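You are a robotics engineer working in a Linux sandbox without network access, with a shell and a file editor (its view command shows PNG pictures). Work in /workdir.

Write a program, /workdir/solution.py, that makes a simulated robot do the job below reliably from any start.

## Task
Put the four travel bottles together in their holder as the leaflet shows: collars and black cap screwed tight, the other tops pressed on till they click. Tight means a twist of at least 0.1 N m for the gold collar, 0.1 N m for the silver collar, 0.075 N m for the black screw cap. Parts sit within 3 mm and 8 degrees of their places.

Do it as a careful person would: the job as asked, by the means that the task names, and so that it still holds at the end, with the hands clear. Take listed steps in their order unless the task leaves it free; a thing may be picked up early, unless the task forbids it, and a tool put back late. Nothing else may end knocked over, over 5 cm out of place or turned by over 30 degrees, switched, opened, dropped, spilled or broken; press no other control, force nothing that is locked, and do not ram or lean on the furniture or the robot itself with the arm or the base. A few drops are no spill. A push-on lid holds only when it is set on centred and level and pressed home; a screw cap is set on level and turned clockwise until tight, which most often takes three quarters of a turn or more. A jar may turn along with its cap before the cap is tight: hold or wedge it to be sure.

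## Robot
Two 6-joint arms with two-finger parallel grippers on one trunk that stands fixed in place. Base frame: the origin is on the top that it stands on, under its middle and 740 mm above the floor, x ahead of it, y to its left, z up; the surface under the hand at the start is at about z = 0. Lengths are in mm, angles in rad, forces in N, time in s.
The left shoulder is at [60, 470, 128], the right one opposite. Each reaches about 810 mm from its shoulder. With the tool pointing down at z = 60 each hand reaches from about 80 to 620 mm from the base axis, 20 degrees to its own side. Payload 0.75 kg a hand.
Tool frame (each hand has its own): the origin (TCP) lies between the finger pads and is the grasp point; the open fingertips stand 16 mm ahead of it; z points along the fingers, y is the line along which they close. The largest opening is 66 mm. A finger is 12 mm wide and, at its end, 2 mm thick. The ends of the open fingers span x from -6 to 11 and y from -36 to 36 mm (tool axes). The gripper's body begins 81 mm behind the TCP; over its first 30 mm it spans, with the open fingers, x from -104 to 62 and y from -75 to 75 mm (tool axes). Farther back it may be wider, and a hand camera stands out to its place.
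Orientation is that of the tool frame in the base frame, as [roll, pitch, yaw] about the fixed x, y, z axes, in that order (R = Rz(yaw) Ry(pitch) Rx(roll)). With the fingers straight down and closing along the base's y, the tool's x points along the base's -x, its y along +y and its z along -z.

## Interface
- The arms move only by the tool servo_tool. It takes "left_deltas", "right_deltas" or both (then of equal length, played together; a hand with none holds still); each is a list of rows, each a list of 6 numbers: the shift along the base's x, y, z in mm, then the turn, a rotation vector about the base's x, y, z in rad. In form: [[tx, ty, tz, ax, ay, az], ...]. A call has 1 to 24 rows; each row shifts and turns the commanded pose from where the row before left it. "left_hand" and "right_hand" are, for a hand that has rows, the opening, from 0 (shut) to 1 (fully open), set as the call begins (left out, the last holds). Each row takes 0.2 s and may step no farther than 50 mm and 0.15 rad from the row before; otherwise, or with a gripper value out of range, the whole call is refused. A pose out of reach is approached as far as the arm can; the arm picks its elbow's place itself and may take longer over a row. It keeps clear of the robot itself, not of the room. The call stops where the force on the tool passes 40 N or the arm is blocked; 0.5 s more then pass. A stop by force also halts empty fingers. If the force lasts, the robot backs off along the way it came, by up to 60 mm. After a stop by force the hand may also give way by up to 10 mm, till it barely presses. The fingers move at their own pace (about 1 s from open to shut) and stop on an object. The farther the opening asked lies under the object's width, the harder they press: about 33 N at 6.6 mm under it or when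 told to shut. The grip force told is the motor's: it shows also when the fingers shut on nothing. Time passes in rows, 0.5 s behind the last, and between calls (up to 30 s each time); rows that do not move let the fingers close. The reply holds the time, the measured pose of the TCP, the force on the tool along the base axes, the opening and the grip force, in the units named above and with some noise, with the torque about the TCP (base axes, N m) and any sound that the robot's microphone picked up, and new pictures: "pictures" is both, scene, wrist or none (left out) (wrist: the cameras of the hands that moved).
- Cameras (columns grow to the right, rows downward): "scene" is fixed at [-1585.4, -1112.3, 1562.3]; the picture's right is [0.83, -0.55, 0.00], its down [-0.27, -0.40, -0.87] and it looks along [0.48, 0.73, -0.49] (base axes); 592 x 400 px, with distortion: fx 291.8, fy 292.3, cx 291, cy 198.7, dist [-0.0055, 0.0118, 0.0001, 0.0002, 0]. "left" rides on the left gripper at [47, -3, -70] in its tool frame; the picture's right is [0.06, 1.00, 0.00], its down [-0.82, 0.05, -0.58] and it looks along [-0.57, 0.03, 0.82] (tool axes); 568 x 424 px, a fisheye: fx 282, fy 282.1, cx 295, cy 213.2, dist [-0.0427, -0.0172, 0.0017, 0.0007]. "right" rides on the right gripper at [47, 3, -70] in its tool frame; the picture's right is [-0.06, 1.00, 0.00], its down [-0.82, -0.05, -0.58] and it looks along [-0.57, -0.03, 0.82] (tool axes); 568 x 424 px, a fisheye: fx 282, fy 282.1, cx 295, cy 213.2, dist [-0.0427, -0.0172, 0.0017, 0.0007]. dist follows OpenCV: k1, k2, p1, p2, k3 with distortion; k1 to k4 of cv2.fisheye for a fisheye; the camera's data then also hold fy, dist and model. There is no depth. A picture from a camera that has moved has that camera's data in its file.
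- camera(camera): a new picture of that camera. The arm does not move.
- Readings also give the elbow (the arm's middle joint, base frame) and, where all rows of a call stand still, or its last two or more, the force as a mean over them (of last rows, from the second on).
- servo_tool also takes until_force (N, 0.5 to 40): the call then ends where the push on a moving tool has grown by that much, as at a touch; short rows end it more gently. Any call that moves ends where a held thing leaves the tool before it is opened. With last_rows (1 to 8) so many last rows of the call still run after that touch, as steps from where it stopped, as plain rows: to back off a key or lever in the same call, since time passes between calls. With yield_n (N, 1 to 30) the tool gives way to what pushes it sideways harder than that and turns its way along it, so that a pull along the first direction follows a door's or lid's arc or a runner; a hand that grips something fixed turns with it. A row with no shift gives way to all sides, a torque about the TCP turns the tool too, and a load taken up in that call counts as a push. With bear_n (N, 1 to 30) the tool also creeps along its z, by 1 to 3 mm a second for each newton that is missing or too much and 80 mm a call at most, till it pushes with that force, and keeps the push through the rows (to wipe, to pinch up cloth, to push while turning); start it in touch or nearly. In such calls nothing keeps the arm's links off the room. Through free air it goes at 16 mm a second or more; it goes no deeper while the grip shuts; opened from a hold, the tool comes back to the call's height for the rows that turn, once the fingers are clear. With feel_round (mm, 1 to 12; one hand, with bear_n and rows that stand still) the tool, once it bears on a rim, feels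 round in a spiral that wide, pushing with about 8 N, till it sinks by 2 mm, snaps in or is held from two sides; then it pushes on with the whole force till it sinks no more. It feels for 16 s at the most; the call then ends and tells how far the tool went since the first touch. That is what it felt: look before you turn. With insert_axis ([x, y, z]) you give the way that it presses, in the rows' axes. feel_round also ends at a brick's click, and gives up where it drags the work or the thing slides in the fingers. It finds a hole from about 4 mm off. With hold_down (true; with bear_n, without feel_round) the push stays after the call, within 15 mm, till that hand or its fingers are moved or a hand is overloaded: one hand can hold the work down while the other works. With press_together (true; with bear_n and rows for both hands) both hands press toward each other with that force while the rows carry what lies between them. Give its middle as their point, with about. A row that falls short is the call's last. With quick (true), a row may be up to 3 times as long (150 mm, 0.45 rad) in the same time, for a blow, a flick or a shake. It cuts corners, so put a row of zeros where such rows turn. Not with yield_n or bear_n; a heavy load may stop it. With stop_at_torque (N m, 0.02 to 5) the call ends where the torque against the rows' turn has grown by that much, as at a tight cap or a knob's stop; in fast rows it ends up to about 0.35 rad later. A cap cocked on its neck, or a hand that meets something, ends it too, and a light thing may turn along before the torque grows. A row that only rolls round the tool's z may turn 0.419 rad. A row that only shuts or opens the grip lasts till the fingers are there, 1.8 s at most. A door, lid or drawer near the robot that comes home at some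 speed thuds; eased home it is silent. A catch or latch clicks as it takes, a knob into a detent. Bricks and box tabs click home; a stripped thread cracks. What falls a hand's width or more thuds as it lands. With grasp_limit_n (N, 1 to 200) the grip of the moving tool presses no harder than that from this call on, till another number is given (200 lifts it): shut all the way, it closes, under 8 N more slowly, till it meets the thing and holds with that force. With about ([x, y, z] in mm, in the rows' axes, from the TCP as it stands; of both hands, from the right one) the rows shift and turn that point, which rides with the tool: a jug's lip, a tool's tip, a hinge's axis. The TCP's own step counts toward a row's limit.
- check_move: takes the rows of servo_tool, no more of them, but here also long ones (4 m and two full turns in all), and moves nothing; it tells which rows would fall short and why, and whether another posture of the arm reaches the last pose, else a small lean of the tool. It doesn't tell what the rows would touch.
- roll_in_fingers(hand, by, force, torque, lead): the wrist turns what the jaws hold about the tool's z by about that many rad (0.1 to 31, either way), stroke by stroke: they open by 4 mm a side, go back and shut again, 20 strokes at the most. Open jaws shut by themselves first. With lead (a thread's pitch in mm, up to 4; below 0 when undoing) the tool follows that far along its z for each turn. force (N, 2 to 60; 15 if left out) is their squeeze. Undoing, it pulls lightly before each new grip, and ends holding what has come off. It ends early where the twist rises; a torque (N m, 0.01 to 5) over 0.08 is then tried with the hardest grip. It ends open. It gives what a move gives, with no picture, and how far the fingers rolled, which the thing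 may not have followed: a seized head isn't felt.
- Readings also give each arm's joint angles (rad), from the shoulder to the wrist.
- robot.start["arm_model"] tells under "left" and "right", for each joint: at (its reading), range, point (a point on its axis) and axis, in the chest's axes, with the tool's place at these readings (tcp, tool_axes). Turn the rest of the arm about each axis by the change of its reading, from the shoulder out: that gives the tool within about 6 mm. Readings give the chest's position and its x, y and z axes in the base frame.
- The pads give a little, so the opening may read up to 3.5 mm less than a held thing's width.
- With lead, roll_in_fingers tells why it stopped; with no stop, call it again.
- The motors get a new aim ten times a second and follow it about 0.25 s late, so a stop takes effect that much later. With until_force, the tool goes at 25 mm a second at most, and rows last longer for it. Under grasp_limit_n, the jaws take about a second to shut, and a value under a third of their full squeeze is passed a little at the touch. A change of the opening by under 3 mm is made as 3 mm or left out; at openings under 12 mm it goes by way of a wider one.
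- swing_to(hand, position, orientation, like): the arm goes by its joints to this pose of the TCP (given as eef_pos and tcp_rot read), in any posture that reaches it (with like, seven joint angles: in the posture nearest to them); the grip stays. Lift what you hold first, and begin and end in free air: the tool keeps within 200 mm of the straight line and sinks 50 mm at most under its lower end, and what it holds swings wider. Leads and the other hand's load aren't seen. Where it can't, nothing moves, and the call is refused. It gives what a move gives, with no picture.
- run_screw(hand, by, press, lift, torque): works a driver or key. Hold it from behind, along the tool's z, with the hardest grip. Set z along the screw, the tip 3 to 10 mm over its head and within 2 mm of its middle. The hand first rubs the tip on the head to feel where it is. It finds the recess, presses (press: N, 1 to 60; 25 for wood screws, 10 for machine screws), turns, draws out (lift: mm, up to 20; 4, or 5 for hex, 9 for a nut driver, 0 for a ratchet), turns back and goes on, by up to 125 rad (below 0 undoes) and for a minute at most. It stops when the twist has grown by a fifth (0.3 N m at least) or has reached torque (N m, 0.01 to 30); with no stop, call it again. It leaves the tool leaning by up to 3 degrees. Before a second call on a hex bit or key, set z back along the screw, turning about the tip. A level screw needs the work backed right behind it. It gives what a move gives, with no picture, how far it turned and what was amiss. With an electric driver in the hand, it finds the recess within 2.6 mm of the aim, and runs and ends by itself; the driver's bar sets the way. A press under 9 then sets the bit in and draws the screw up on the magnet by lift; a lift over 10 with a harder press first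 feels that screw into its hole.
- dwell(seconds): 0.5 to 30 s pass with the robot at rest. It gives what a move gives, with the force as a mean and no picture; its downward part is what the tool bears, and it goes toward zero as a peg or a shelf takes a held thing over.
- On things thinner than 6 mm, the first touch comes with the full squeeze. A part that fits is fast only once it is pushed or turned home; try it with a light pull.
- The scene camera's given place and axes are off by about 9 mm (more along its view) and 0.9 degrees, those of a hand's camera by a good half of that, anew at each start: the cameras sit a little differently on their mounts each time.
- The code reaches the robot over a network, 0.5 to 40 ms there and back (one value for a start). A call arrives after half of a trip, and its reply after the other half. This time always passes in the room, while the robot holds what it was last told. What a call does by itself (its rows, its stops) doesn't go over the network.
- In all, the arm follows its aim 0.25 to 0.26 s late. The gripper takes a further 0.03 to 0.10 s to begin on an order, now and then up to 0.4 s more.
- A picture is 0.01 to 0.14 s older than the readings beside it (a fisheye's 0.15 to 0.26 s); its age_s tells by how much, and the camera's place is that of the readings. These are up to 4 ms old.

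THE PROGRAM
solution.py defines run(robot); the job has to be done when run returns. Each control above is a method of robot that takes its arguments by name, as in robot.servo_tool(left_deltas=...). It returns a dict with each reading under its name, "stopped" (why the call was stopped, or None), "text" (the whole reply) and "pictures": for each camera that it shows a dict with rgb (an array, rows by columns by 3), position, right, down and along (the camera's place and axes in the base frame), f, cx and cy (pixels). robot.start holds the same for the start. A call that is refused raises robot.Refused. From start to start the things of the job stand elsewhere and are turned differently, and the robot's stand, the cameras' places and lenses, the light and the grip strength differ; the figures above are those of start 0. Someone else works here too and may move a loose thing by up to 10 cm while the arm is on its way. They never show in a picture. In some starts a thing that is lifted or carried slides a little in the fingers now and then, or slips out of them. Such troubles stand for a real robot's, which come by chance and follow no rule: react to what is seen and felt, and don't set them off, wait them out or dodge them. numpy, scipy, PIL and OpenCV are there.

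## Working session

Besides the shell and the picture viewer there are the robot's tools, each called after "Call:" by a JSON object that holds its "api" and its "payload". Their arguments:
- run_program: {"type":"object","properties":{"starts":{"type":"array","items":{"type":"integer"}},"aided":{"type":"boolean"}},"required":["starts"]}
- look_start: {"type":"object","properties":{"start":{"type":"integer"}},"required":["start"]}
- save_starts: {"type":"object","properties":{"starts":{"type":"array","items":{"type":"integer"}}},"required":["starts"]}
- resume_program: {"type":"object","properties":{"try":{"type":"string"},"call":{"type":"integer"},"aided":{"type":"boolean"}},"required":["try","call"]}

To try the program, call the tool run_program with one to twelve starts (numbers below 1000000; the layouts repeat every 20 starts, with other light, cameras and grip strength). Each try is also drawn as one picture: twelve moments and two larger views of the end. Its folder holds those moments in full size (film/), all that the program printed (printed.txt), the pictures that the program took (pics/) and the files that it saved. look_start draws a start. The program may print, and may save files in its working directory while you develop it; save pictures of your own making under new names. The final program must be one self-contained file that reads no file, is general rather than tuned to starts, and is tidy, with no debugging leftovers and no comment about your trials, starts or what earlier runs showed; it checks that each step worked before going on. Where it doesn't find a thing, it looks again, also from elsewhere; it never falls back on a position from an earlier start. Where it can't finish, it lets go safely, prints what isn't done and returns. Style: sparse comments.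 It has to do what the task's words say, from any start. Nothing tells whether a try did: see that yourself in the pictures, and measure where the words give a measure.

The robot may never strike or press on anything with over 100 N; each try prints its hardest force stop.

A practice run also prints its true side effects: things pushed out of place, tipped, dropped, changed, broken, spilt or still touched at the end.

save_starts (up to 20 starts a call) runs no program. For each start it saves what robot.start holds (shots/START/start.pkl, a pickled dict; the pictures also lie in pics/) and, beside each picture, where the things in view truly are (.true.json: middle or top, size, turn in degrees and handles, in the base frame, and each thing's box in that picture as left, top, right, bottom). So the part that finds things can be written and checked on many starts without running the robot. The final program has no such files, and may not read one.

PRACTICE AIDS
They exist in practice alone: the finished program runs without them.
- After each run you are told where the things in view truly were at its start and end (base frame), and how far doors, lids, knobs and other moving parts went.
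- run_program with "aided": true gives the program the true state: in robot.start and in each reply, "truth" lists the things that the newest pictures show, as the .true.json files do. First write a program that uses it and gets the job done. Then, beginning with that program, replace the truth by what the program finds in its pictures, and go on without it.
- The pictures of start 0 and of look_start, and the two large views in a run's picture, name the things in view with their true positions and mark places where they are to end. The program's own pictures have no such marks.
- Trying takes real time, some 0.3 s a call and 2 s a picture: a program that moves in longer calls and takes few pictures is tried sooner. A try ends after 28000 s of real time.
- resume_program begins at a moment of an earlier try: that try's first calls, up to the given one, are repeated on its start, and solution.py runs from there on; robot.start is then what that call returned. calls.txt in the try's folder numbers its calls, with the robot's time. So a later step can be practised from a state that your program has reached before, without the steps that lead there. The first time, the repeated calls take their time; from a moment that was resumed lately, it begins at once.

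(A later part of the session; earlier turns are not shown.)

View /tmp/m0.png

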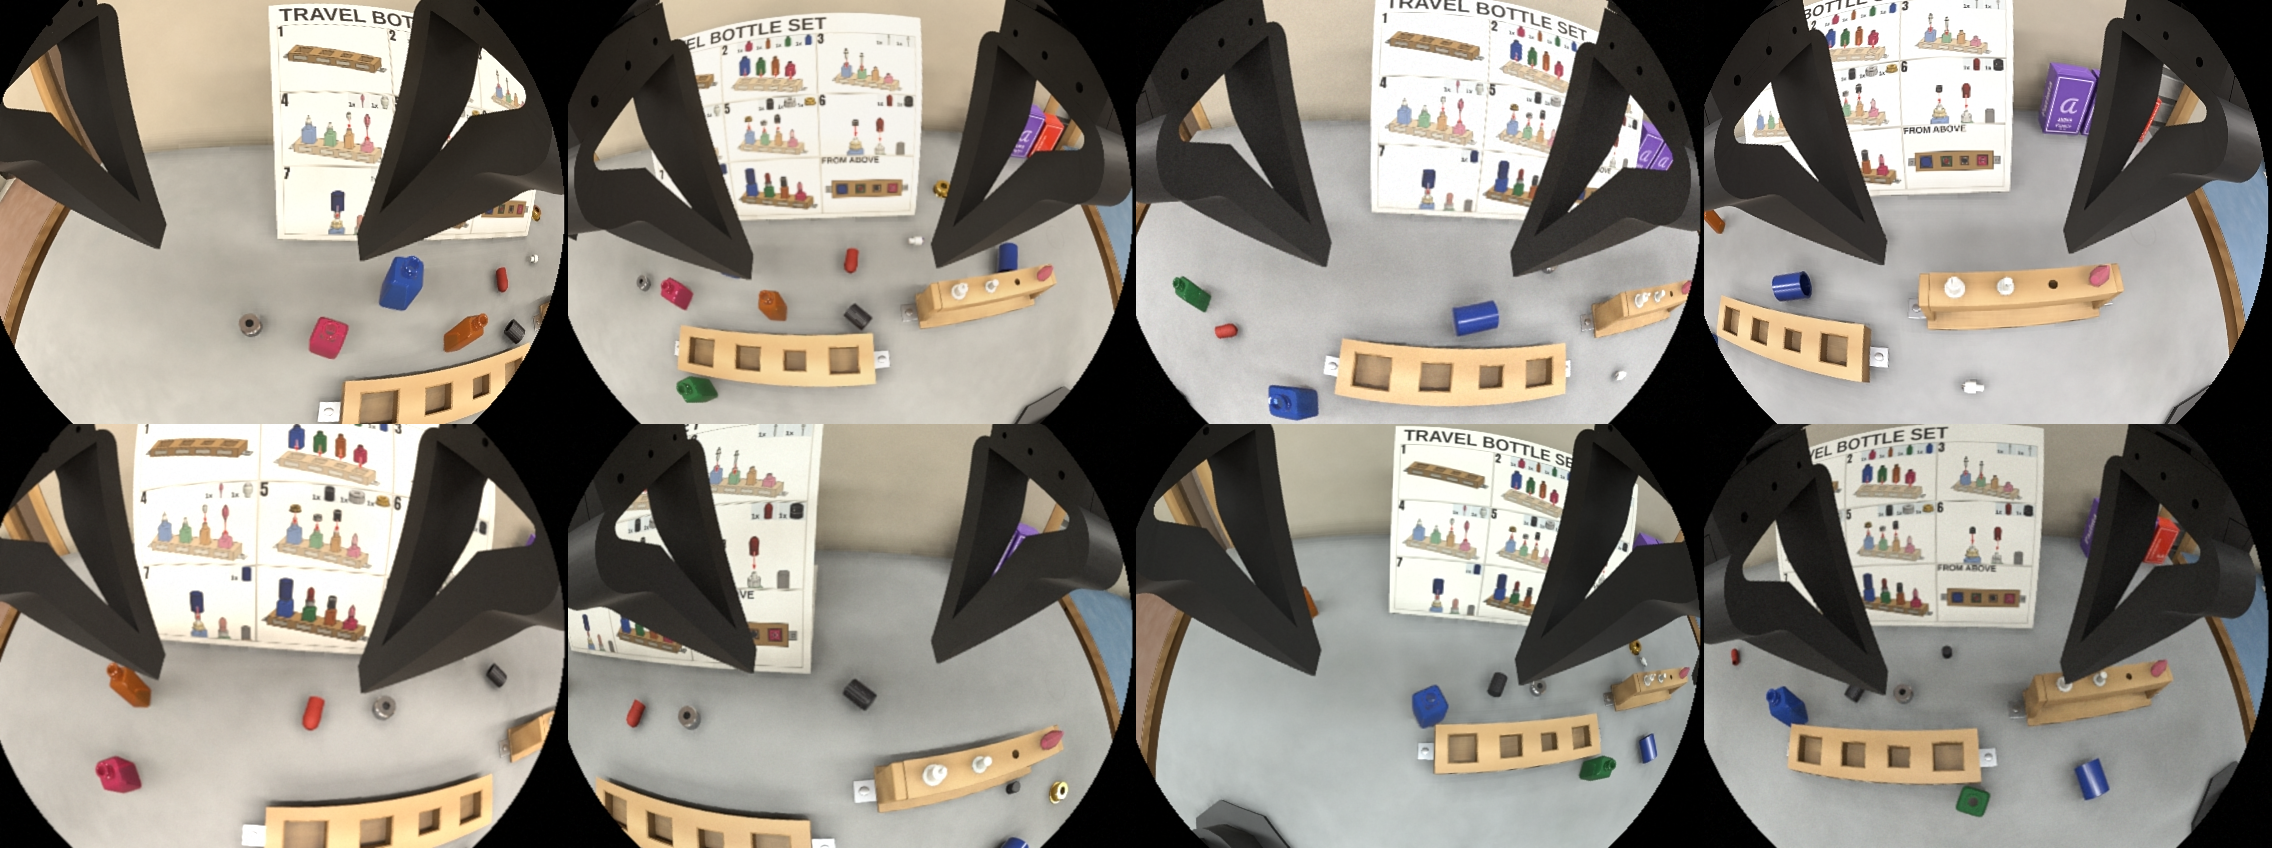

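View /tmp/leaf.png

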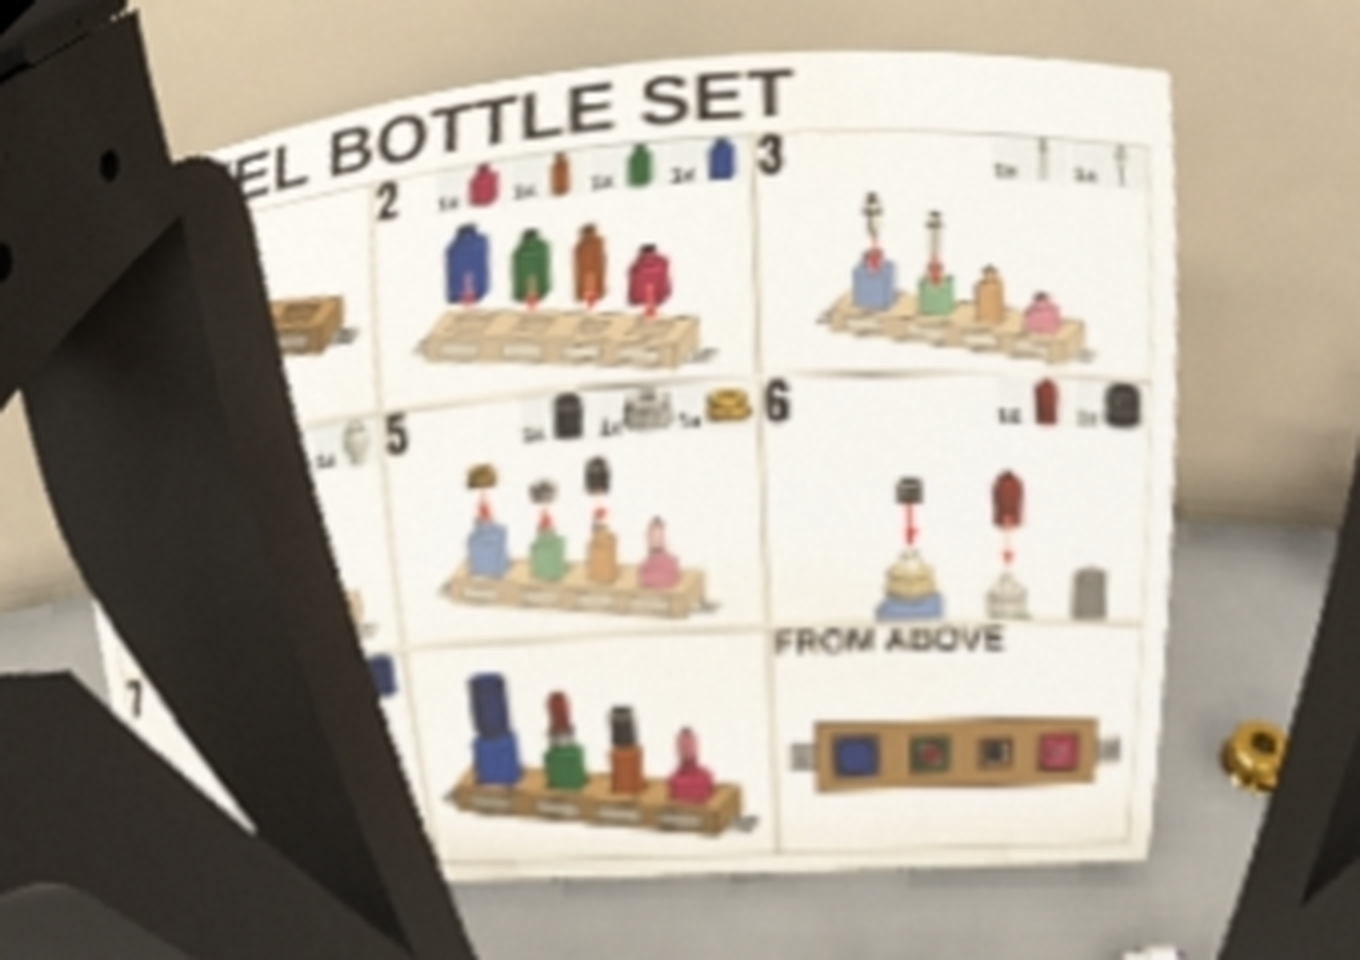

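```bash
cd /workdir; python3 -c "
import json,pickle,numpy as np
names=['spray bottle','dropper bottle','roller bottle','dabber bottle','spray pump','gold collar','spray head','blue cap','silver collar','red bulb','roller ball','black screw cap','bottle leaflet']
print(' '*3,' '.join('%-15s'%n[:15] for n in names))
oth=set()
for s in range(20):
    d={}
    for c in ['left','right','scene']:
        for t in json.load(open(f'shots/{s}/pics/000_{c}.true.json'))['things']: d[t['name']]=t; oth.add(t['name'])
    print('%2d '%s,' '.join('%-15s'%('%d,%d,%d%s'%(*d[n]['centre'][:2],d[n]['yaw'],'L' if d[n]['tilt']>45 else '') if n in d else '-') for n in names))
print(oth)
for s in range(20):
    p=pickle.load(open(f'shots/{s}/start.pkl','rb'))
    print(s,[ (p['pictures'][c]['rgb'].shape,p['pictures'][c]['f'],p['pictures'][c]['cx'],p['pictures'][c]['cy']) for c in ['left','right']],p['pictures']['left']['dist'],p['pictures']['scene']['position'])
"
```

```text
    spray bottle    dropper bottle  roller bottle   dabber bottle   spray pump      gold collar     spray head      blue cap        silver collar   red bulb        roller ball     black screw cap bottle leaflet 
 0  425,-16,166     235,13,124      357,-87,-92     369,64,-19      350,-303,-90    553,-352,139    127,-56,-122    403,-427,68L    383,147,-143    427,-186,-10L   455,-284,-92L   347,-191,-135L  599,-80,-90    
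 1  237,236,9       324,422,172     450,288,-4      144,-2,150      350,-153,-90    129,94,-98      -               359,56,-77L     436,-53,-11     295,356,115L    259,-166,84L    125,-336,-167L  603,-15,-89    
 2  124,193,160     123,-6,22       375,295,6       279,296,120     300,-203,-90    227,-419,127    265,-333,-33    176,-305,-57L   373,25,80       368,104,-15L    173,-77,-85L    403,-162,-134L  540,95,-93     
 3  343,204,26      235,-44,-22     508,406,130     97,148,44       350,-153,-90    448,-223,179    439,-22,18      240,-188,11L    378,37,57       442,397,-149L   414,-235,40L    382,104,154L    587,50,-95     
 4  427,373,100     392,34,173      237,369,-156    244,248,168     350,-153,-90    169,28,47       -               450,-90,-35L    340,-42,28      409,452,-78L    217,-39,52L     276,-333,-73L   599,70,-90     
 5  395,60,-126     187,201,22      149,330,144     193,26,-110     350,-253,-90    170,-27,89      177,-143,-149   369,-156,167L   306,243,-10     247,181,-49L    247,-352,-45L   496,-345,-32L   573,-69,-87    
 6  265,157,-113    86,183,123      304,-22,84      301,44,-1       300,-303,-90    344,-226,-143   292,-94,-52     167,-215,140L   311,229,138     355,-67,-129L   174,-274,47L    157,-10,-95L    518,14,-86     
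 7  295,356,131     353,4,-24       179,307,-55     239,-101,12     350,-253,-90    225,-354,102    392,-303,-63    387,-195,100L   178,-95,170     239,102,158L    406,-94,-123L   239,-43,84L     575,5,-83      
 8  199,188,-68     181,358,-105    237,64,-87      376,214,151     350,-253,-90    355,44,55       220,-126,-124   259,-253,12L    421,311,65      317,166,34L     222,-102,180L   183,-405,60L    523,-36,-91    
 9  264,329,-110    364,298,-175    413,318,10      342,232,-107    350,-153,-90    53,-141,51      107,-185,35     369,51,-127L    419,130,-37     212,227,33L     441,23,-140L    277,-231,-104L  580,50,-94     
10  248,466,15      329,304,-85     333,59,55       78,49,56        300,-153,-90    123,158,119     397,-125,-132   384,-260,-86L   401,343,-147    272,274,-144L   315,-88,162L    138,-176,121L   549,70,-90     
11  231,231,109     83,89,32        472,44,58       325,447,22      350,-203,-90    186,-67,95      299,-326,-137   421,-102,-173L  342,-38,165     342,45,143L     458,-197,-122L  172,-261,-123L  602,22,-91     
12  211,337,132     372,242,95      324,101,-160    342,-55,150     300,-303,-90    374,-253,103    389,-4,115      226,-489,-172L  337,36,142      156,-59,63L     287,-112,44L    248,-270,-142L  549,-80,-90    
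13  376,277,96      434,254,47      99,130,81       319,218,-146    350,-203,-90    476,-310,-95    226,-337,128    104,7,113L      352,31,141      159,31,84L      399,-94,-92L    361,-40,120L    563,3,-92      
14  267,322,-32     208,148,59      396,-71,175     352,63,-130     350,-253,-90    255,-439,122    354,-69,146     297,-291,-118L  312,201,-179    358,305,-157L   163,-169,-148L  201,-94,76L     599,-30,-90    
15  208,336,169     143,102,129     297,348,114     190,25,79       350,-253,-90    120,-282,158    363,-149,-117   313,-504,-49L   339,-56,-131    418,125,-34L    439,-92,-123L   524,-367,43L    589,-81,-91    
16  268,240,-104    208,-10,-152    254,63,-173     406,99,-62      350,-352,-90    147,-103,171    215,-497,103    200,-271,180L   233,156,17      401,-54,-106L   262,-370,94L    380,-2,-62L     605,-50,-91    
17  379,246,-92     195,217,75      326,194,-64     218,301,-123    300,-152,-90    332,-67,40      425,-97,172     83,-66,-142L    157,347,-176    352,13,-141L    205,-81,-2L     192,18,92L      -              
18  216,223,34      354,323,-166    282,-130,114    57,147,131      250,-253,-90    272,-496,171    89,-59,21       11,-305,129L    277,-43,-140    241,80,-7L      339,-114,-140L  106,-288,50L    496,-9,-87     
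19  360,330,-144    274,301,-149    504,321,-52     -               300,-203,-90    469,-317,173    166,-291,137    179,-55,102L    401,-62,-34     -               303,48,-29L     193,-162,147L   556,-71,-90    
{'spray head', 'spray pump', 'gold collar', 'pipette', 'spray bottle', 'silver collar', 'dropper bottle', 'roller bottle', 'perfume box', 'black screw cap', 'glass stopper', 'bottle leaflet', 'blue cap', 'roller ball', 'red bulb', 'dabber bottle'}
0 [((424, 568, 3), 282.0, 295.0, 213.2), ((424, 568, 3), 282.0, 295.0, 213.2)] [-0.0427 -0.0172  0.0017  0.0007] [-1585.4 -1112.3  1562.3]
1 [((424, 568, 3), 282.0, 295.0, 213.2), ((424, 568, 3), 282.0, 295.0, 213.2)] [-0.0427 -0.0172  0.0017  0.0007] [-2475.1  -208.9  1581.8]
2 [((424, 568, 3), 282.0, 295.0, 213.2), ((424, 568, 3), 282.0, 295.0, 213.2)] [-0.0427 -0.0172  0.0017  0.0007] [-3388.8   139.   1141.9]
3 [((424, 568, 3), 282.0, 295.0, 213.2), ((424, 568, 3), 282.0, 295.0, 213.2)] [-0.0427 -0.0172  0.0017  0.0007] [-1633.8  -979.2  1470.4]
4 [((424, 568, 3), 282.0, 295.0, 213.2), ((424, 568, 3), 282.0, 295.0, 213.2)] [-0.0427 -0.0172  0.0017  0.0007] [-1471.9 -1544.3  1154.7]
5 [((424, 568, 3), 282.0, 295.0, 213.2), ((424, 568, 3), 282.0, 295.0, 213.2)] [-0.0427 -0.0172  0.0017  0.0007] [-1191.5  -827.6  1408.5]
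6 [((424, 568, 3), 282.0, 295.0, 213.2), ((424, 568, 3), 282.0, 295.0, 213.2)] [-0.0427 -0.0172  0.0017  0.0007] [-1042.   -959.6  1157.3]
7 [((424, 568, 3), 282.0, 295.0, 213.2), ((424, 568, 3), 282.0, 295.0, 213.2)] [-0.0427 -0.0172  0.0017  0.0007] [-2856.5  -290.1  1033.1]
8 [((424, 568, 3), 282.0, 295.0, 213.2), ((424, 568, 3), 282.0, 295.0, 213.2)] [-0.0427 -0.0172  0.0017  0.0007] [ -830.5 -1236.9  1326.6]
9 [((424, 568, 3), 282.0, 295.0, 213.2), ((424, 568, 3), 282.0, 295.0, 213.2)] [-0.0427 -0.0172  0.0017  0.0007] [-604.8 -873.2  869.7]
10 [((424, 568, 3), 282.0, 295.0, 213.2), ((424, 568, 3), 282.0, 295.0, 213.2)] [-0.0427 -0.0172  0.0017  0.0007] [-2589.3  -379.4  1102.3]
11 [((424, 568, 3), 282.0, 295.0, 213.2), ((424, 568, 3), 282.0, 295.0, 213.2)] [-0.0427 -0.0172  0.0017  0.0007] [-2212.3  -888.6  1349.3]
12 [((424, 568, 3), 282.0, 295.0, 213.2), ((424, 568, 3), 282.0, 295.0, 213.2)] [-0.0427 -0.0172  0.0017  0.0007] [-3126.3 -1644.3  1359.5]
13 [((424, 568, 3), 282.0, 295.0, 213.2), ((424, 568, 3), 282.0, 295.0, 213.2)] [-0.0427 -0.0172  0.0017  0.0007] [-1323.3  -868.9  1088.8]
14 [((424, 568, 3), 282.0, 295.0, 213.2), ((424, 568, 3), 282.0, 295.0, 213.2)] [-0.0427 -0.0172  0.0017  0.0007] [-278.8 -834.2 1390.9]
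15 [((424, 568, 3), 282.0, 295.0, 213.2), ((424, 568, 3), 282.0, 295.0, 213.2)] [-0.0427 -0.0172  0.0017  0.0007] [-2866.4  -729.1  1297.7]
16 [((424, 568, 3), 282.0, 295.0, 213.2), ((424, 568, 3), 282.0, 295.0, 213.2)] [-0.0427 -0.0172  0.0017  0.0007] [ -419.8 -1426.2   782.5]
17 [((424, 568, 3), 282.0, 295.0, 213.2), ((424, 568, 3), 282.0, 295.0, 213.2)] [-0.0427 -0.0172  0.0017  0.0007] [-323.9 -869.7 1510. ]
18 [((424, 568, 3), 282.0, 295.0, 213.2), ((424, 568, 3), 282.0, 295.0, 213.2)] [-0.0427 -0.0172  0.0017  0.0007] [-1651.5 -1380.2   860. ]
19 [((424, 568, 3), 282.0, 295.0, 213.2), ((424, 568, 3), 282.0, 295.0, 213.2)] [-0.0427 -0.0172  0.0017  0.0007] [-1720.3  -721.6  1341.6]
```

View /tmp/m1.png

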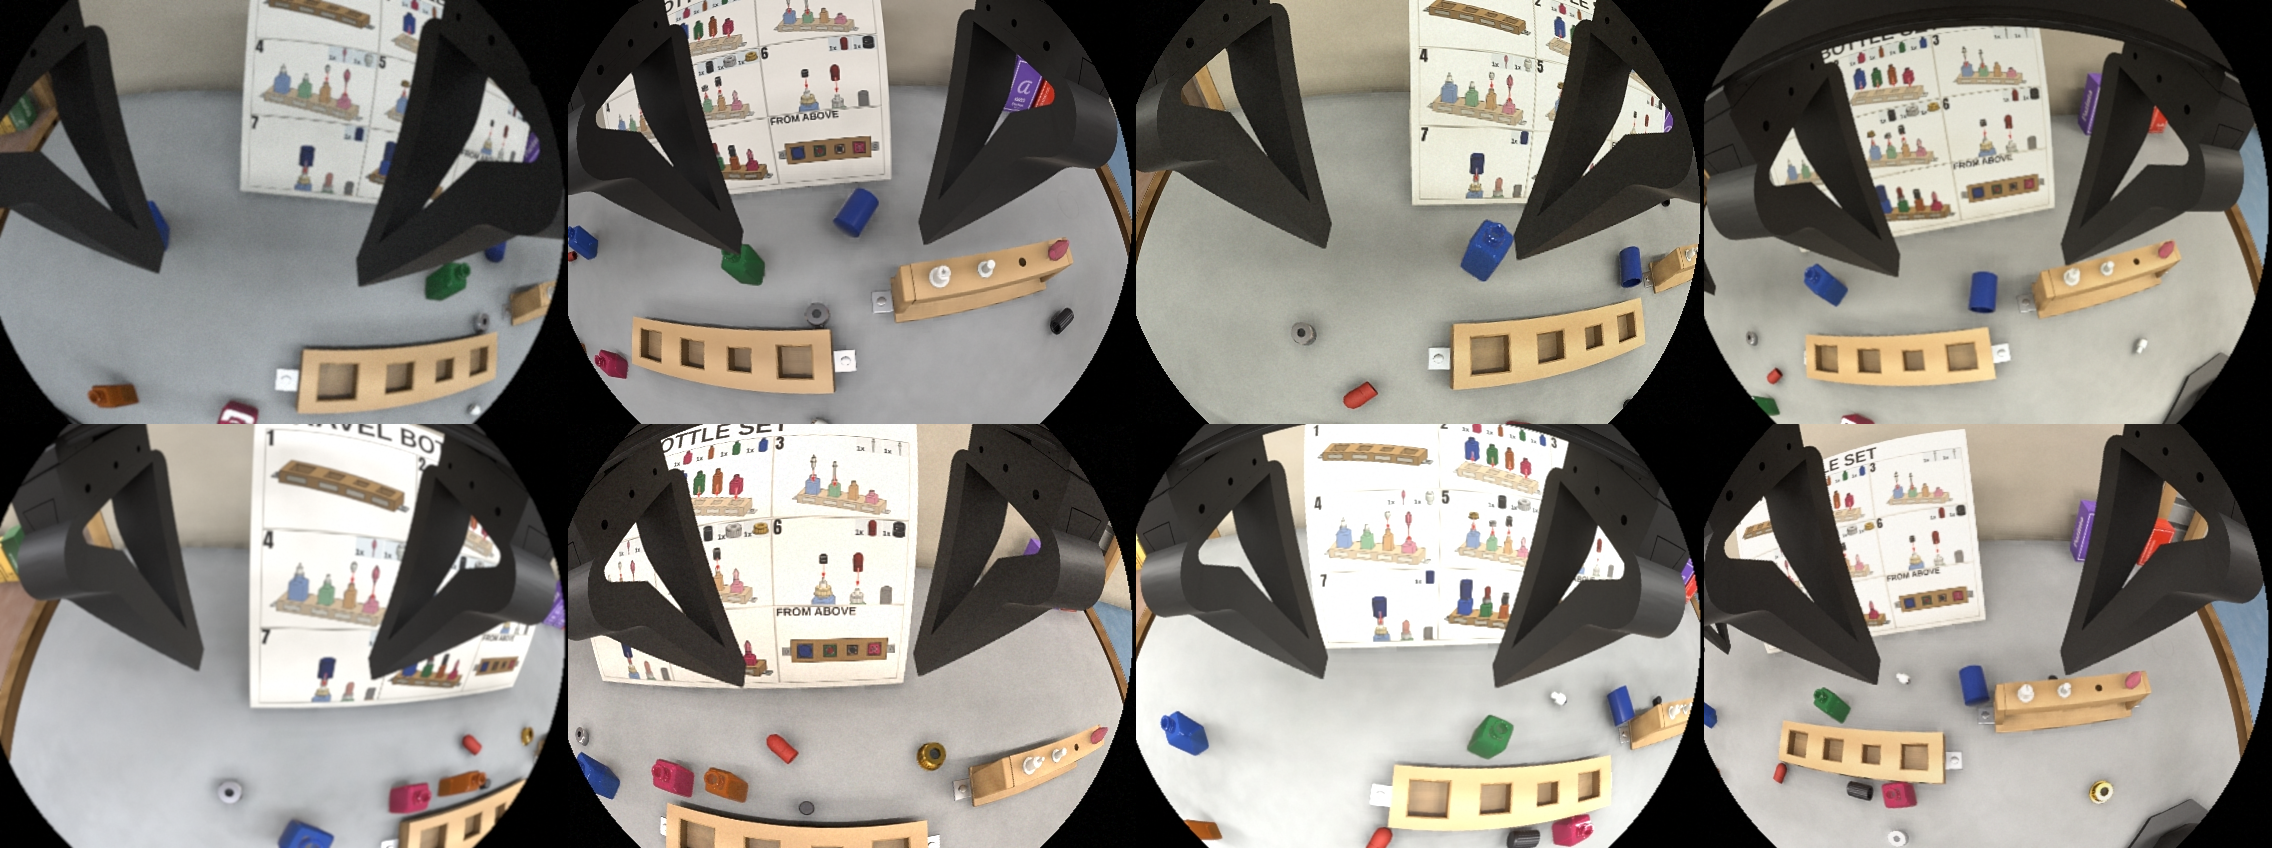

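View /tmp/m3.png

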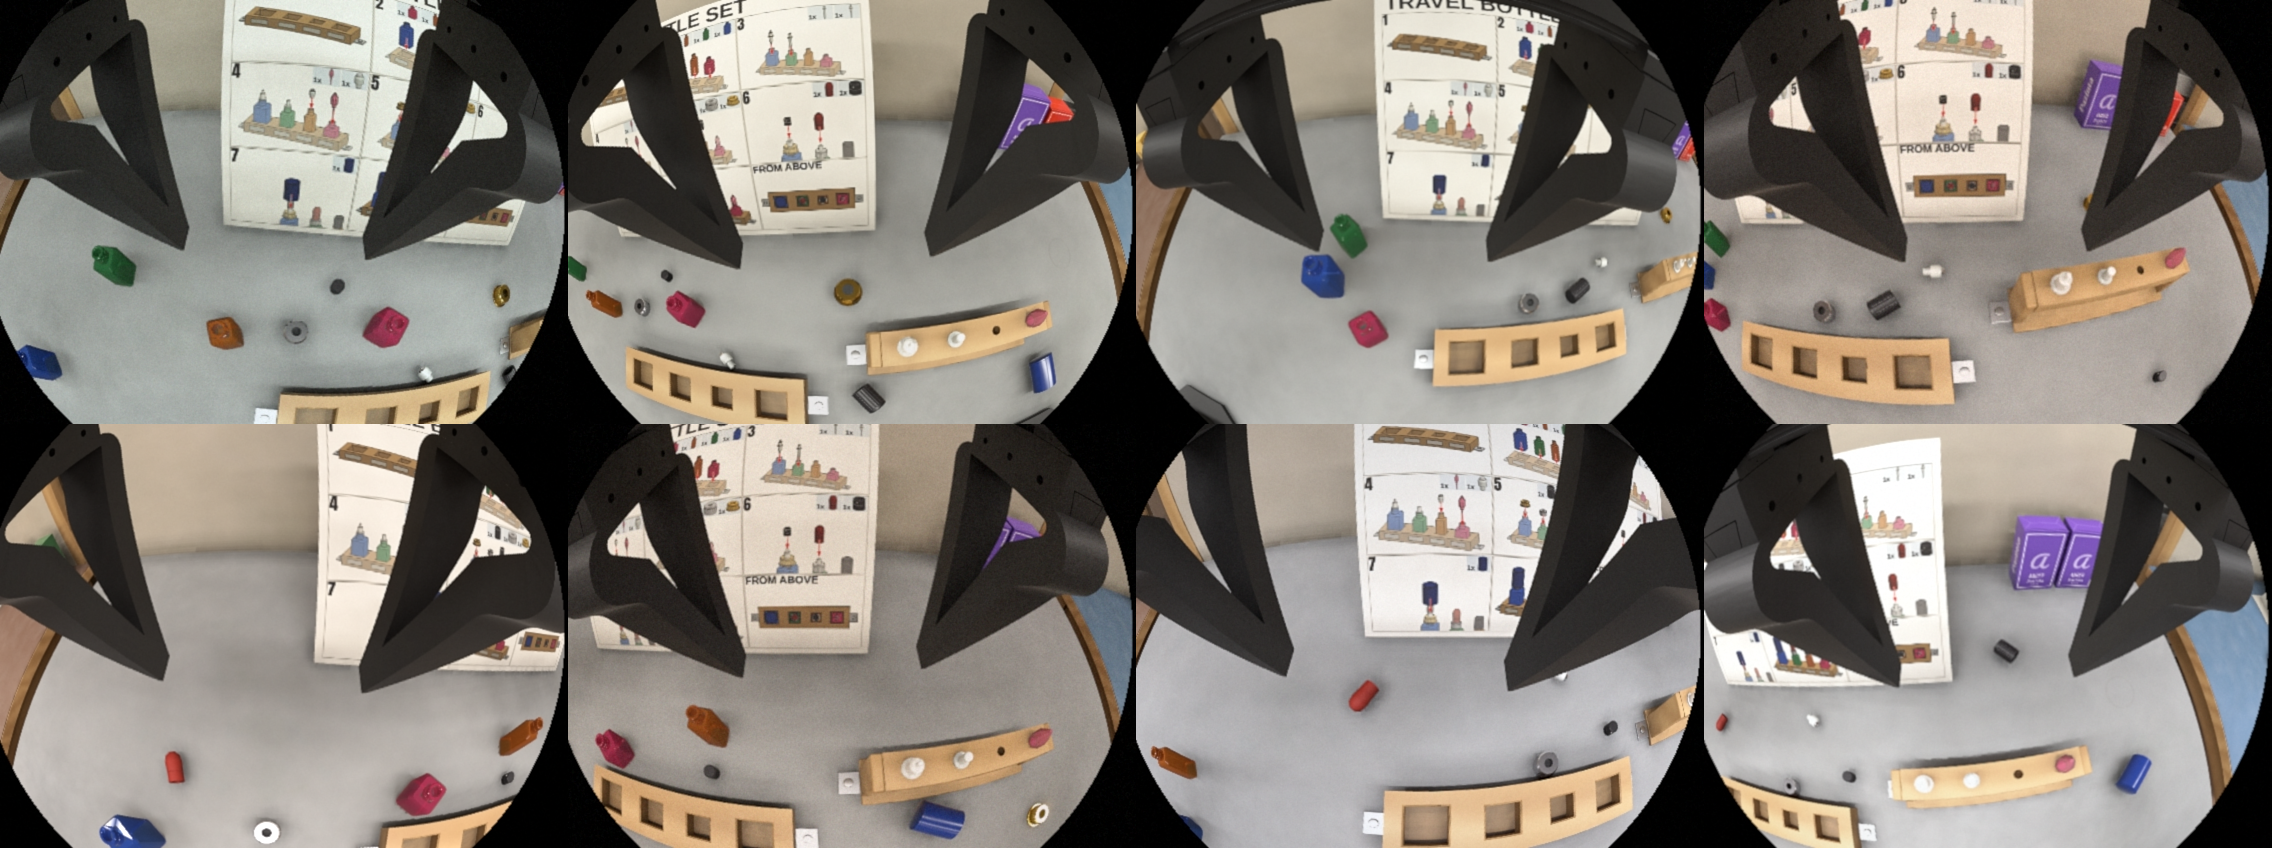

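```bash
cd /workdir; cat > solution.py <<'EOF'
import numpy as np, pickle, time, os, sys
from scipy.spatial.transform import Rotation as Rot

def pose(r, h):
    return np.array(r[h+'_eef_pos']), Rot.from_euler('xyz', r[h+'_tcp_rot']).as_matrix()

DOWN = np.diag([-1., 1, -1])
def run(robot):
    print(os.getcwd(), sys.version, os.cpu_count(), dir(robot))
    r = robot.start
    print(r.get('truth'))
    log = [r]
    cmd = {h: pose(r, h) for h in ('left', 'right')}
    def go(h, p, R, **k):
        p0, R0 = cmd[h]
        d = np.array(p) - p0
        w = Rot.from_matrix(R @ R0.T).as_rotvec()
        n = int(max(np.ceil(np.linalg.norm(d)/40), np.ceil(np.linalg.norm(w)/.14), 1))
        t = time.time()
        r = robot.servo_tool(**{h+'_deltas': [list(d/n)+list(w/n)]*n}, **k)
        cmd[h] = (np.array(p, float), R)
        print('goal', p, 'wall', time.time()-t)
        print(r['text'])
        log.append(r)
        return r
    go('left', [250, 350, 250], DOWN, pictures='wrist')
    go('right', [250, -50, 250], DOWN, pictures='wrist')
    go('right', [250, -50, 250], DOWN)
    go('right', [250, -50, 250], DOWN)
    go('right', [300, -50, 130], DOWN, pictures='wrist')
    go('right', [300, -50, 130], DOWN, pictures='wrist', right_hand=0.5)
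    go('right', [300, -50, 130], DOWN, pictures='wrist', right_hand=0.)
    r = robot.dwell(seconds=1); print(r['text'])
    r = robot.camera(camera='right'); print(r['text']); print(r.keys()); log.append(r)
    go('right', [380, -80, 170], Rot.from_euler('y', -.3).as_matrix() @ DOWN, pictures='wrist', right_hand=1.)
    r = robot.check_move(right_deltas=[[0, 0, 0, 0, -1.2, 0]]); print(r)
    pickle.dump(log, open('log.pkl', 'wb'))
EOF
```

```text
(no output)
```

Call:
{"api": "run_program", "payload": {"starts": [0], "aided": true}}

```text
start 0: the program ran to its end; ended at 11 s after 11 calls; force stops 0; side effects: none; picture: runs/002_start0/film.png
truly, at the start (base frame, mm): spray bottle middle [425.0, -16.0, 37.0], turned 166.0 degrees; dropper bottle middle [235.0, 13.0, 34.0], turned 124.0 degrees; roller bottle middle [357.0, -87.0, 37.0], turned -92.0 degrees; dabber bottle middle [369.0, 64.0, 27.0], turned -19.0 degrees; spray pump middle [350.0, -303.0, 51.0], turned -90.0 degrees; pipette middle [350.0, -348.0, 49.0], turned -90.0 degrees; gold collar middle [553.0, -352.0, 7.0], turned 139.0 degrees; spray head middle [127.0, -56.0, 7.0], turned -122.0 degrees; blue cap middle [403.0, -427.0, 17.0], turned 68.0 degrees; silver collar middle [383.0, 147.0, 7.0], turned -143.0 degrees; red bulb middle [427.0, -186.0, 9.0], turned -10.0 degrees; roller ball middle [455.0, -284.0, 7.0], turned -92.0 degrees; black screw cap middle [347.0, -191.0, 11.0], turned -135.0 degrees; glass stopper middle [350.0, -438.0, 64.0], turned -90.0 degrees; bottle leaflet middle [599.0, -80.0, 133.0], turned -90.0 degrees
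truly, at the end (base frame, mm): spray bottle middle [425.0, -16.0, 37.0], turned 166.0 degrees; dropper bottle middle [235.0, 13.0, 34.0], turned 124.0 degrees; roller bottle middle [357.0, -87.0, 37.0], turned -92.0 degrees; dabber bottle middle [369.0, 64.0, 27.0], turned -19.0 degrees; spray pump middle [350.0, -303.0, 51.0], turned -90.0 degrees; pipette middle [350.0, -348.0, 49.0], turned -90.0 degrees; blue cap middle [403.0, -427.0, 17.0], turned 68.0 degrees; silver collar middle [383.0, 147.0, 7.0], turned -143.0 degrees; red bulb middle [427.0, -186.0, 9.0], turned -10.0 degrees; roller ball middle [455.0, -284.0, 7.0], turned -92.0 degrees; black screw cap middle [347.0, -191.0, 11.0], turned -135.0 degrees; bottle leaflet middle [599.0, -80.0, 133.0], turned -90.0 degrees
_pos: [248.6, 349.5, 255.3]
left_tcp_rot: [-3.133, 0.005, -3.141]
left_ft_force: [3.3, -4.0, 3.9]
left_moment: [0.14, 0.04, 0.13]
left_opening: 65.9
left_finger_force: 0.1
left_joint angles: [0.564, -0.449, 0.0, 1.916, 0.005, 1.665, 0.564]
left_elbow: [-4.9, 511.0, 424.0]
right_eef_pos: [378.7, -80.6, 159.0]
right_tcp_rot: [-3.128, 0.288, -3.133]
right_ft_force: [7.3, 12.9, 1.5]
right_moment: [-0.05, 0.13, -0.1]
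right_opening: 65.5
right_finger_force: 0.0
right_joint angles: [0.981, 0.403, 0.0, 1.267, -0.253, 1.325, 1.018]
right_elbow: [156.1, -326.0, 381.0]
right joints allow a turn about the tool's z of: [1.92, -4.014]
chest position: [-0.0, -0.0, 127.9]
chest axes: [[1.0, 0.0, 0.0], [0.0, 1.0, 0.0], [0.0, 0.0, 1.0]]
{'stopped': None, 'text': 'every row is in reach', 'every row is in reach': '', 'truth': [{'name': 'spray bottle', 'centre': [425.0, -16.0, 37.0], 'size': [36.0, 36.0, 74.0], 'yaw': 166.0, 'tilt': 0, 'foot_top_z': [0.0, 74.0]}, {'name': 'dropper bottle', 'centre': [235.0, 13.0, 34.0], 'size': [30.0, 30.0, 68.0], 'yaw': 124.0, 'tilt': 0, 'foot_top_z': [0.0, 68.0]}, {'name': 'roller bottle', 'centre': [357.0, -87.0, 37.0], 'size': [24.0, 24.0, 74.0], 'yaw': -92.0, 'tilt': 0, 'foot_top_z': [0.0, 74.0]}, {'name': 'dabber bottle', 'centre': [369.0, 64.0, 27.0], 'size': [32.0, 32.0, 54.0], 'yaw': -19.0, 'tilt': 0, 'foot_top_z': [0.0, 54.0]}, {'name': 'spray pump', 'centre': [350.0, -303.0, 51.0], 'size': [18.0, 18.0, 86.0], 'yaw': -90.0, 'tilt': 0, 'foot_top_z': [8.0, 94.0]}, {'name': 'pipette', 'centre': [350.0, -348.0, 49.0], 'size': [15.0, 15.0, 74.0], 'yaw': -90.0, 'tilt': 0, 'foot_top_z': [12.0, 86.0]}, {'name': 'blue cap', 'centre': [403.0, -427.0, 17.0], 'size': [34.0, 34.0, 46.0], 'yaw': 68.0, 'tilt': 90, 'foot_top_z': [-5.0, 39.0]}, {'name': 'silver collar', 'centre': [383.0, 147.0, 7.0], 'size': [24.0, 24.0, 14.0], 'yaw': -143.0, 'tilt': 0, 'foot_top_z': [0.0, 14.0]}, {'name': 'red bulb', 'centre': [427.0, -186.0, 9.0], 'size': [18.0, 18.0, 33.0], 'yaw': -10.0, 'tilt': 88, 'foot_top_z': [-1.0, 19.0]}, {'name': 'roller ball', 'centre': [455.0, -284.0, 7.0], 'size': [14.0, 14.0, 23.0], 'yaw': -92.0, 'tilt': 90, 'foot_top_z': [0.0, 14.0]}, {'name': 'black screw cap',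 'centre': [347.0, -191.0, 11.0], 'size': [22.0, 22.0, 30.0], 'yaw': -135.0, 'tilt': 90, 'foot_top_z': [0.0, 22.0]}, {'name': 'bottle leaflet', 'centre': [599.0, -80.0, 133.0], 'size': [420.0, 193.0, 265.0], 'yaw': -90.0, 'tilt': 0, 'foot_top_z': [0.0, 265.0]}], 'pictures': {}}
```

```bash
cd /workdir; ls runs runs/002_start0 runs/002_start0/*/; cat runs/002_start0/calls.txt; grep -v '^left\|^chest' runs/002_start0/printed.txt | cut -c1-400
```

```text
runs:
002_start0

runs/002_start0:
calls.txt
film
film.png
log.pkl
pics
printed.txt
solution.py

runs/002_start0/film/:
00_0s.png
01_0s.png
02_0s.png
03_6s.png
04_6s.png
05_6s.png
06_6s.png
07_6s.png
08_6s.png
09_11s.png
10_11s.png
11_11s.png

runs/002_start0/pics/:
000_left.json
000_left.png
000_right.json
000_right.png
000_scene.json
000_scene.png
001_left.json
001_left.png
002_right.json
002_right.png
005_right.json
005_right.png
007_right.json
007_right.png
008_right.json
008_right.png
010_right.json
010_right.png
011_right.json
011_right.png
1 2.0 s servo_tool
2 3.4 s servo_tool
3 4.1 s servo_tool
4 4.8 s servo_tool
5 6.1 s servo_tool
6 7.2 s servo_tool
7 8.3 s servo_tool
8 9.8 s dwell
9 9.8 s camera
10 11.1 s servo_tool
11 11.1 s check_move
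/workdir/runs/002_start0 3.13.15 (main, Aug  5 2026, 12:25:43) [GCC 15.3.0] 2 ['Refused', '__class__', '__copy__', '__deepcopy__', '__delattr__', '__dict__', '__dir__', '__doc__', '__eq__', '__firstlineno__', '__format__', '__ge__', '__getattr__', '__getattribute__', '__getstate__', '__gt__', '__hash__', '__init__', '__init_subclass__', '__le__', '__lt__', '__module__', '__ne__', '__new__', '__red
[{'name': 'spray bottle', 'centre': [425.0, -16.0, 37.0], 'size': [36.0, 36.0, 74.0], 'yaw': 166.0, 'tilt': 0, 'foot_top_z': [0.0, 74.0]}, {'name': 'dropper bottle', 'centre': [235.0, 13.0, 34.0], 'size': [30.0, 30.0, 68.0], 'yaw': 124.0, 'tilt': 0, 'foot_top_z': [0.0, 68.0]}, {'name': 'roller bottle', 'centre': [357.0, -87.0, 37.0], 'size': [24.0, 24.0, 74.0], 'yaw': -92.0, 'tilt': 0, 'foot_top_z
goal [250, 350, 250] wall 2.5654056072235107
time_s: 2.0
right_eef_pos: [309.4, -169.6, 284.3]
right_tcp_rot: [-3.124, -0.016, -3.135]
right_ft_force: [-2.9, -3.6, -2.9]
right_moment: [0.07, -0.07, -0.03]
right_opening: 65.9
right_finger_force: 0.0
right_joint angles: [0.878, 0.148, 0.0, 1.194, 0.002, 1.824, 0.869]
right_elbow: [126.0, -390.9, 416.0]
goal [250, -50, 250] wall 1.8423242568969727
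time_s: 3.4
right_eef_pos: [248.3, -52.4, 250.4]
right_tcp_rot: [-3.136, 0.0, -3.135]
right_ft_force: [-4.5, -12.8, -6.7]
right_moment: [0.13, 0.02, 0.13]
right_opening: 65.9
right_finger_force: 0.1
right_joint angles: [1.148, 0.379, 0.0, 0.972, 0.0, 1.796, 1.14]
right_elbow: [128.1, -317.8, 384.8]
right joints allow a turn about the tool's z of: [1.92, -4.189]
goal [250, -50, 250] wall 0.4523293972015381
time_s: 4.1
right_eef_pos: [249.2, -51.6, 250.6]
right_tcp_rot: [-3.138, 0.0, -3.136]
right_ft_force: [-4.4, -12.3, -6.9]
right_mean force: [-5.74, -12.93, -6.8]
right_moment: [0.11, 0.02, 0.12]
right_opening: 65.9
right_finger_force: 0.0
right_joint angles: [1.148, 0.382, 0.0, 0.967, -0.002, 1.798, 1.141]
right_elbow: [129.1, -318.1, 384.1]
right joints allow a turn about the tool's z of: [1.92, -4.189]
goal [250, -50, 250] wall 0.47867846488952637
time_s: 4.8
right_eef_pos: [249.2, -51.6, 250.6]
right_tcp_rot: [-3.138, 0.0, -3.136]
right_ft_force: [-5.7, -12.3, -7.7]
right_mean force: [-5.4, -12.88, -7.14]
right_moment: [0.1, 0.0, 0.12]
right_opening: 65.9
right_finger_force: 0.0
right_joint angles: [1.148, 0.382, 0.0, 0.967, -0.002, 1.798, 1.141]
right_elbow: [129.1, -318.1, 384.1]
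right joints allow a turn about the tool's z of: [1.92, -4.189]
goal [300, -50, 130] wall 1.5882740020751953
time_s: 6.1
right_eef_pos: [298.0, -50.0, 134.0]
right_tcp_rot: [3.136, 0.005, 3.138]
right_ft_force: [0.3, 1.7, 3.3]
right_moment: [-0.03, 0.09, -0.11]
right_opening: 65.9
right_finger_force: 0.0
right_joint angles: [1.056, 0.45, 0.0, 1.248, 0.0, 1.436, 1.058]
right_elbow: [150.9, -309.9, 371.9]
right joints allow a turn about the tool's z of: [1.92, -4.014]
goal [300, -50, 130] wall 1.6070098876953125
time_s: 7.2
right_eef_pos: [298.4, -49.6, 131.1]
right_tcp_rot: [3.135, 0.005, 3.14]
right_ft_force: [2.0, 3.5, 3.6]
right_mean force: [1.08, 2.81, 3.15]
right_moment: [-0.1, 0.13, -0.05]
right_opening: 33.1
right_finger_force: 0.2
right_joint angles: [1.056, 0.45, 0.0, 1.258, 0.0, 1.424, 1.058]
right_elbow: [150.9, -309.9, 371.9]
right joints allow a turn about the tool's z of: [1.92, -4.014]
goal [300, -50, 130] wall 1.4896817207336426
time_s: 8.3
right_eef_pos: [297.3, -51.2, 130.1]
right_tcp_rot: [-3.14, 0.0, 3.14]
right_ft_force: [-4.7, -7.2, -1.1]
right_mean force: [-3.16, -4.3, 0.58]
right_moment: [0.08, -0.01, -0.05]
right_opening: 0.0
right_finger_force: 25.6
right_joint angles: [1.056, 0.454, 0.0, 1.258, 0.0, 1.433, 1.058]
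right_elbow: [150.9, -309.0, 372.0]
right joints allow a turn about the tool's z of: [1.92, -4.014]
time_s: 9.8
right_eef_pos: [297.3, -51.2, 130.1]
right_tcp_rot: [-3.14, 0.0, 3.14]
right_ft_force: [-4.7, -6.8, -0.8]
right_mean force: [-4.88, -7.53, -0.9]
right_moment: [0.11, -0.02, -0.03]
right_opening: 0.0
right_finger_force: 25.7
right_joint angles: [1.056, 0.454, 0.0, 1.258, -0.002, 1.433, 1.058]
right_elbow: [150.9, -309.0, 372.0]
taken
dict_keys(['stopped', 'text', 'taken', 'truth', 'pictures'])
goal [380, -80, 170] wall 1.6434671878814697
time_s: 11.1
right_eef_pos: [378.7, -80.6, 159.0]
right_tcp_rot: [-3.128, 0.288, -3.133]
right_ft_force: [7.3, 12.9, 1.5]
right_moment: [-0.05, 0.13, -0.1]
right_opening: 65.5
right_finger_force: 0.0
right_joint angles: [0.981, 0.403, 0.0, 1.267, -0.253, 1.325, 1.018]
right_elbow: [156.1, -326.0, 381.0]
right joints allow a turn about the tool's z of: [1.92, -4.014]
{'stopped': None, 'text': 'every row is in reach', 'every row is in reach': '', 'truth': [{'name': 'spray bottle', 'centre': [425.0, -16.0, 37.0], 'size': [36.0, 36.0, 74.0], 'yaw': 166.0, 'tilt': 0, 'foot_top_z': [0.0, 74.0]}, {'name': 'dropper bottle', 'centre': [235.0, 13.0, 34.0], 'size': [30.0, 30.0, 68.0], 'yaw': 124.0, 'tilt': 0, 'foot_top_z': [0.0, 68.0]}, {'name': 'roller bottle', 'centre
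```

View /workdir/runs/002_start0/film.png

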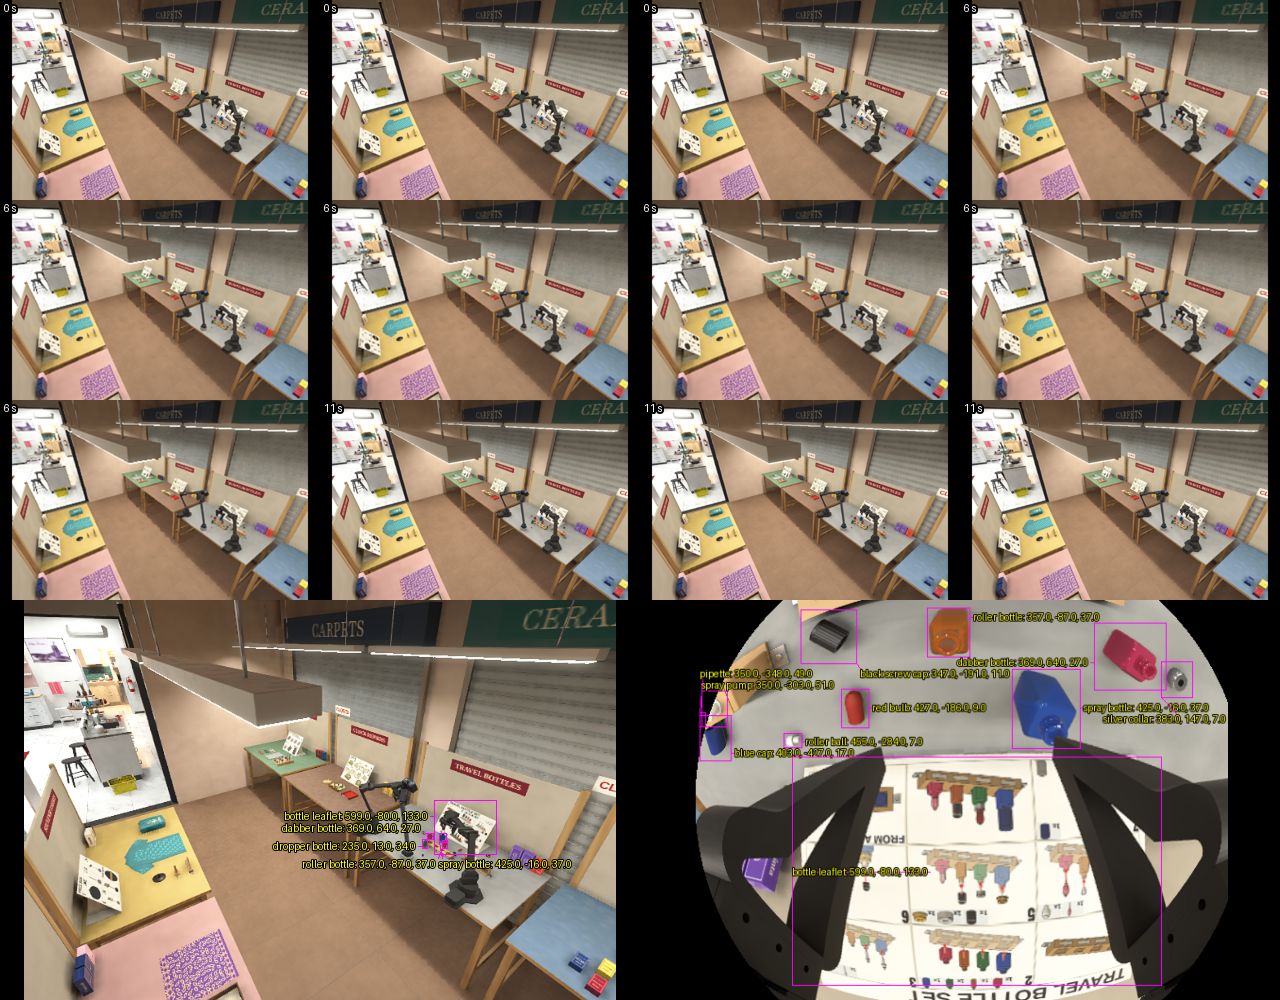

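```bash
cd /workdir; python3 -c "
from PIL import Image
import json
W=Image.new('RGB',(1600,1200))
for i,s in enumerate([9,14,16,17]):
    c=json.load(open(f'shots/{s}/pics/000_scene.json'))
    import numpy as np
    d=np.array([200,0,200])-c['position']
    u=c['cx']+c['f']*d@c['right']/(d@c['along']); v=c['cy']+c['f']*d@c['down']/(d@c['along'])
    im=Image.open(f'shots/{s}/pics/000_scene.png').crop((int(u-133),int(v-100),int(u+133),int(v+100))).resize((800,600),Image.LANCZOS)
    W.paste(im,(800*(i%2),600*(i//2)))
W.save('/tmp/a.png')
W=Image.new('RGB',(568*3,424))
for i,n in enumerate(['005','007','008']): W.paste(Image.open(f'runs/002_start0/pics/{n}_right.png').rotate(180),(568*i,0))
W.save('/tmp/b.png')
"
```

```text
(no output)
```

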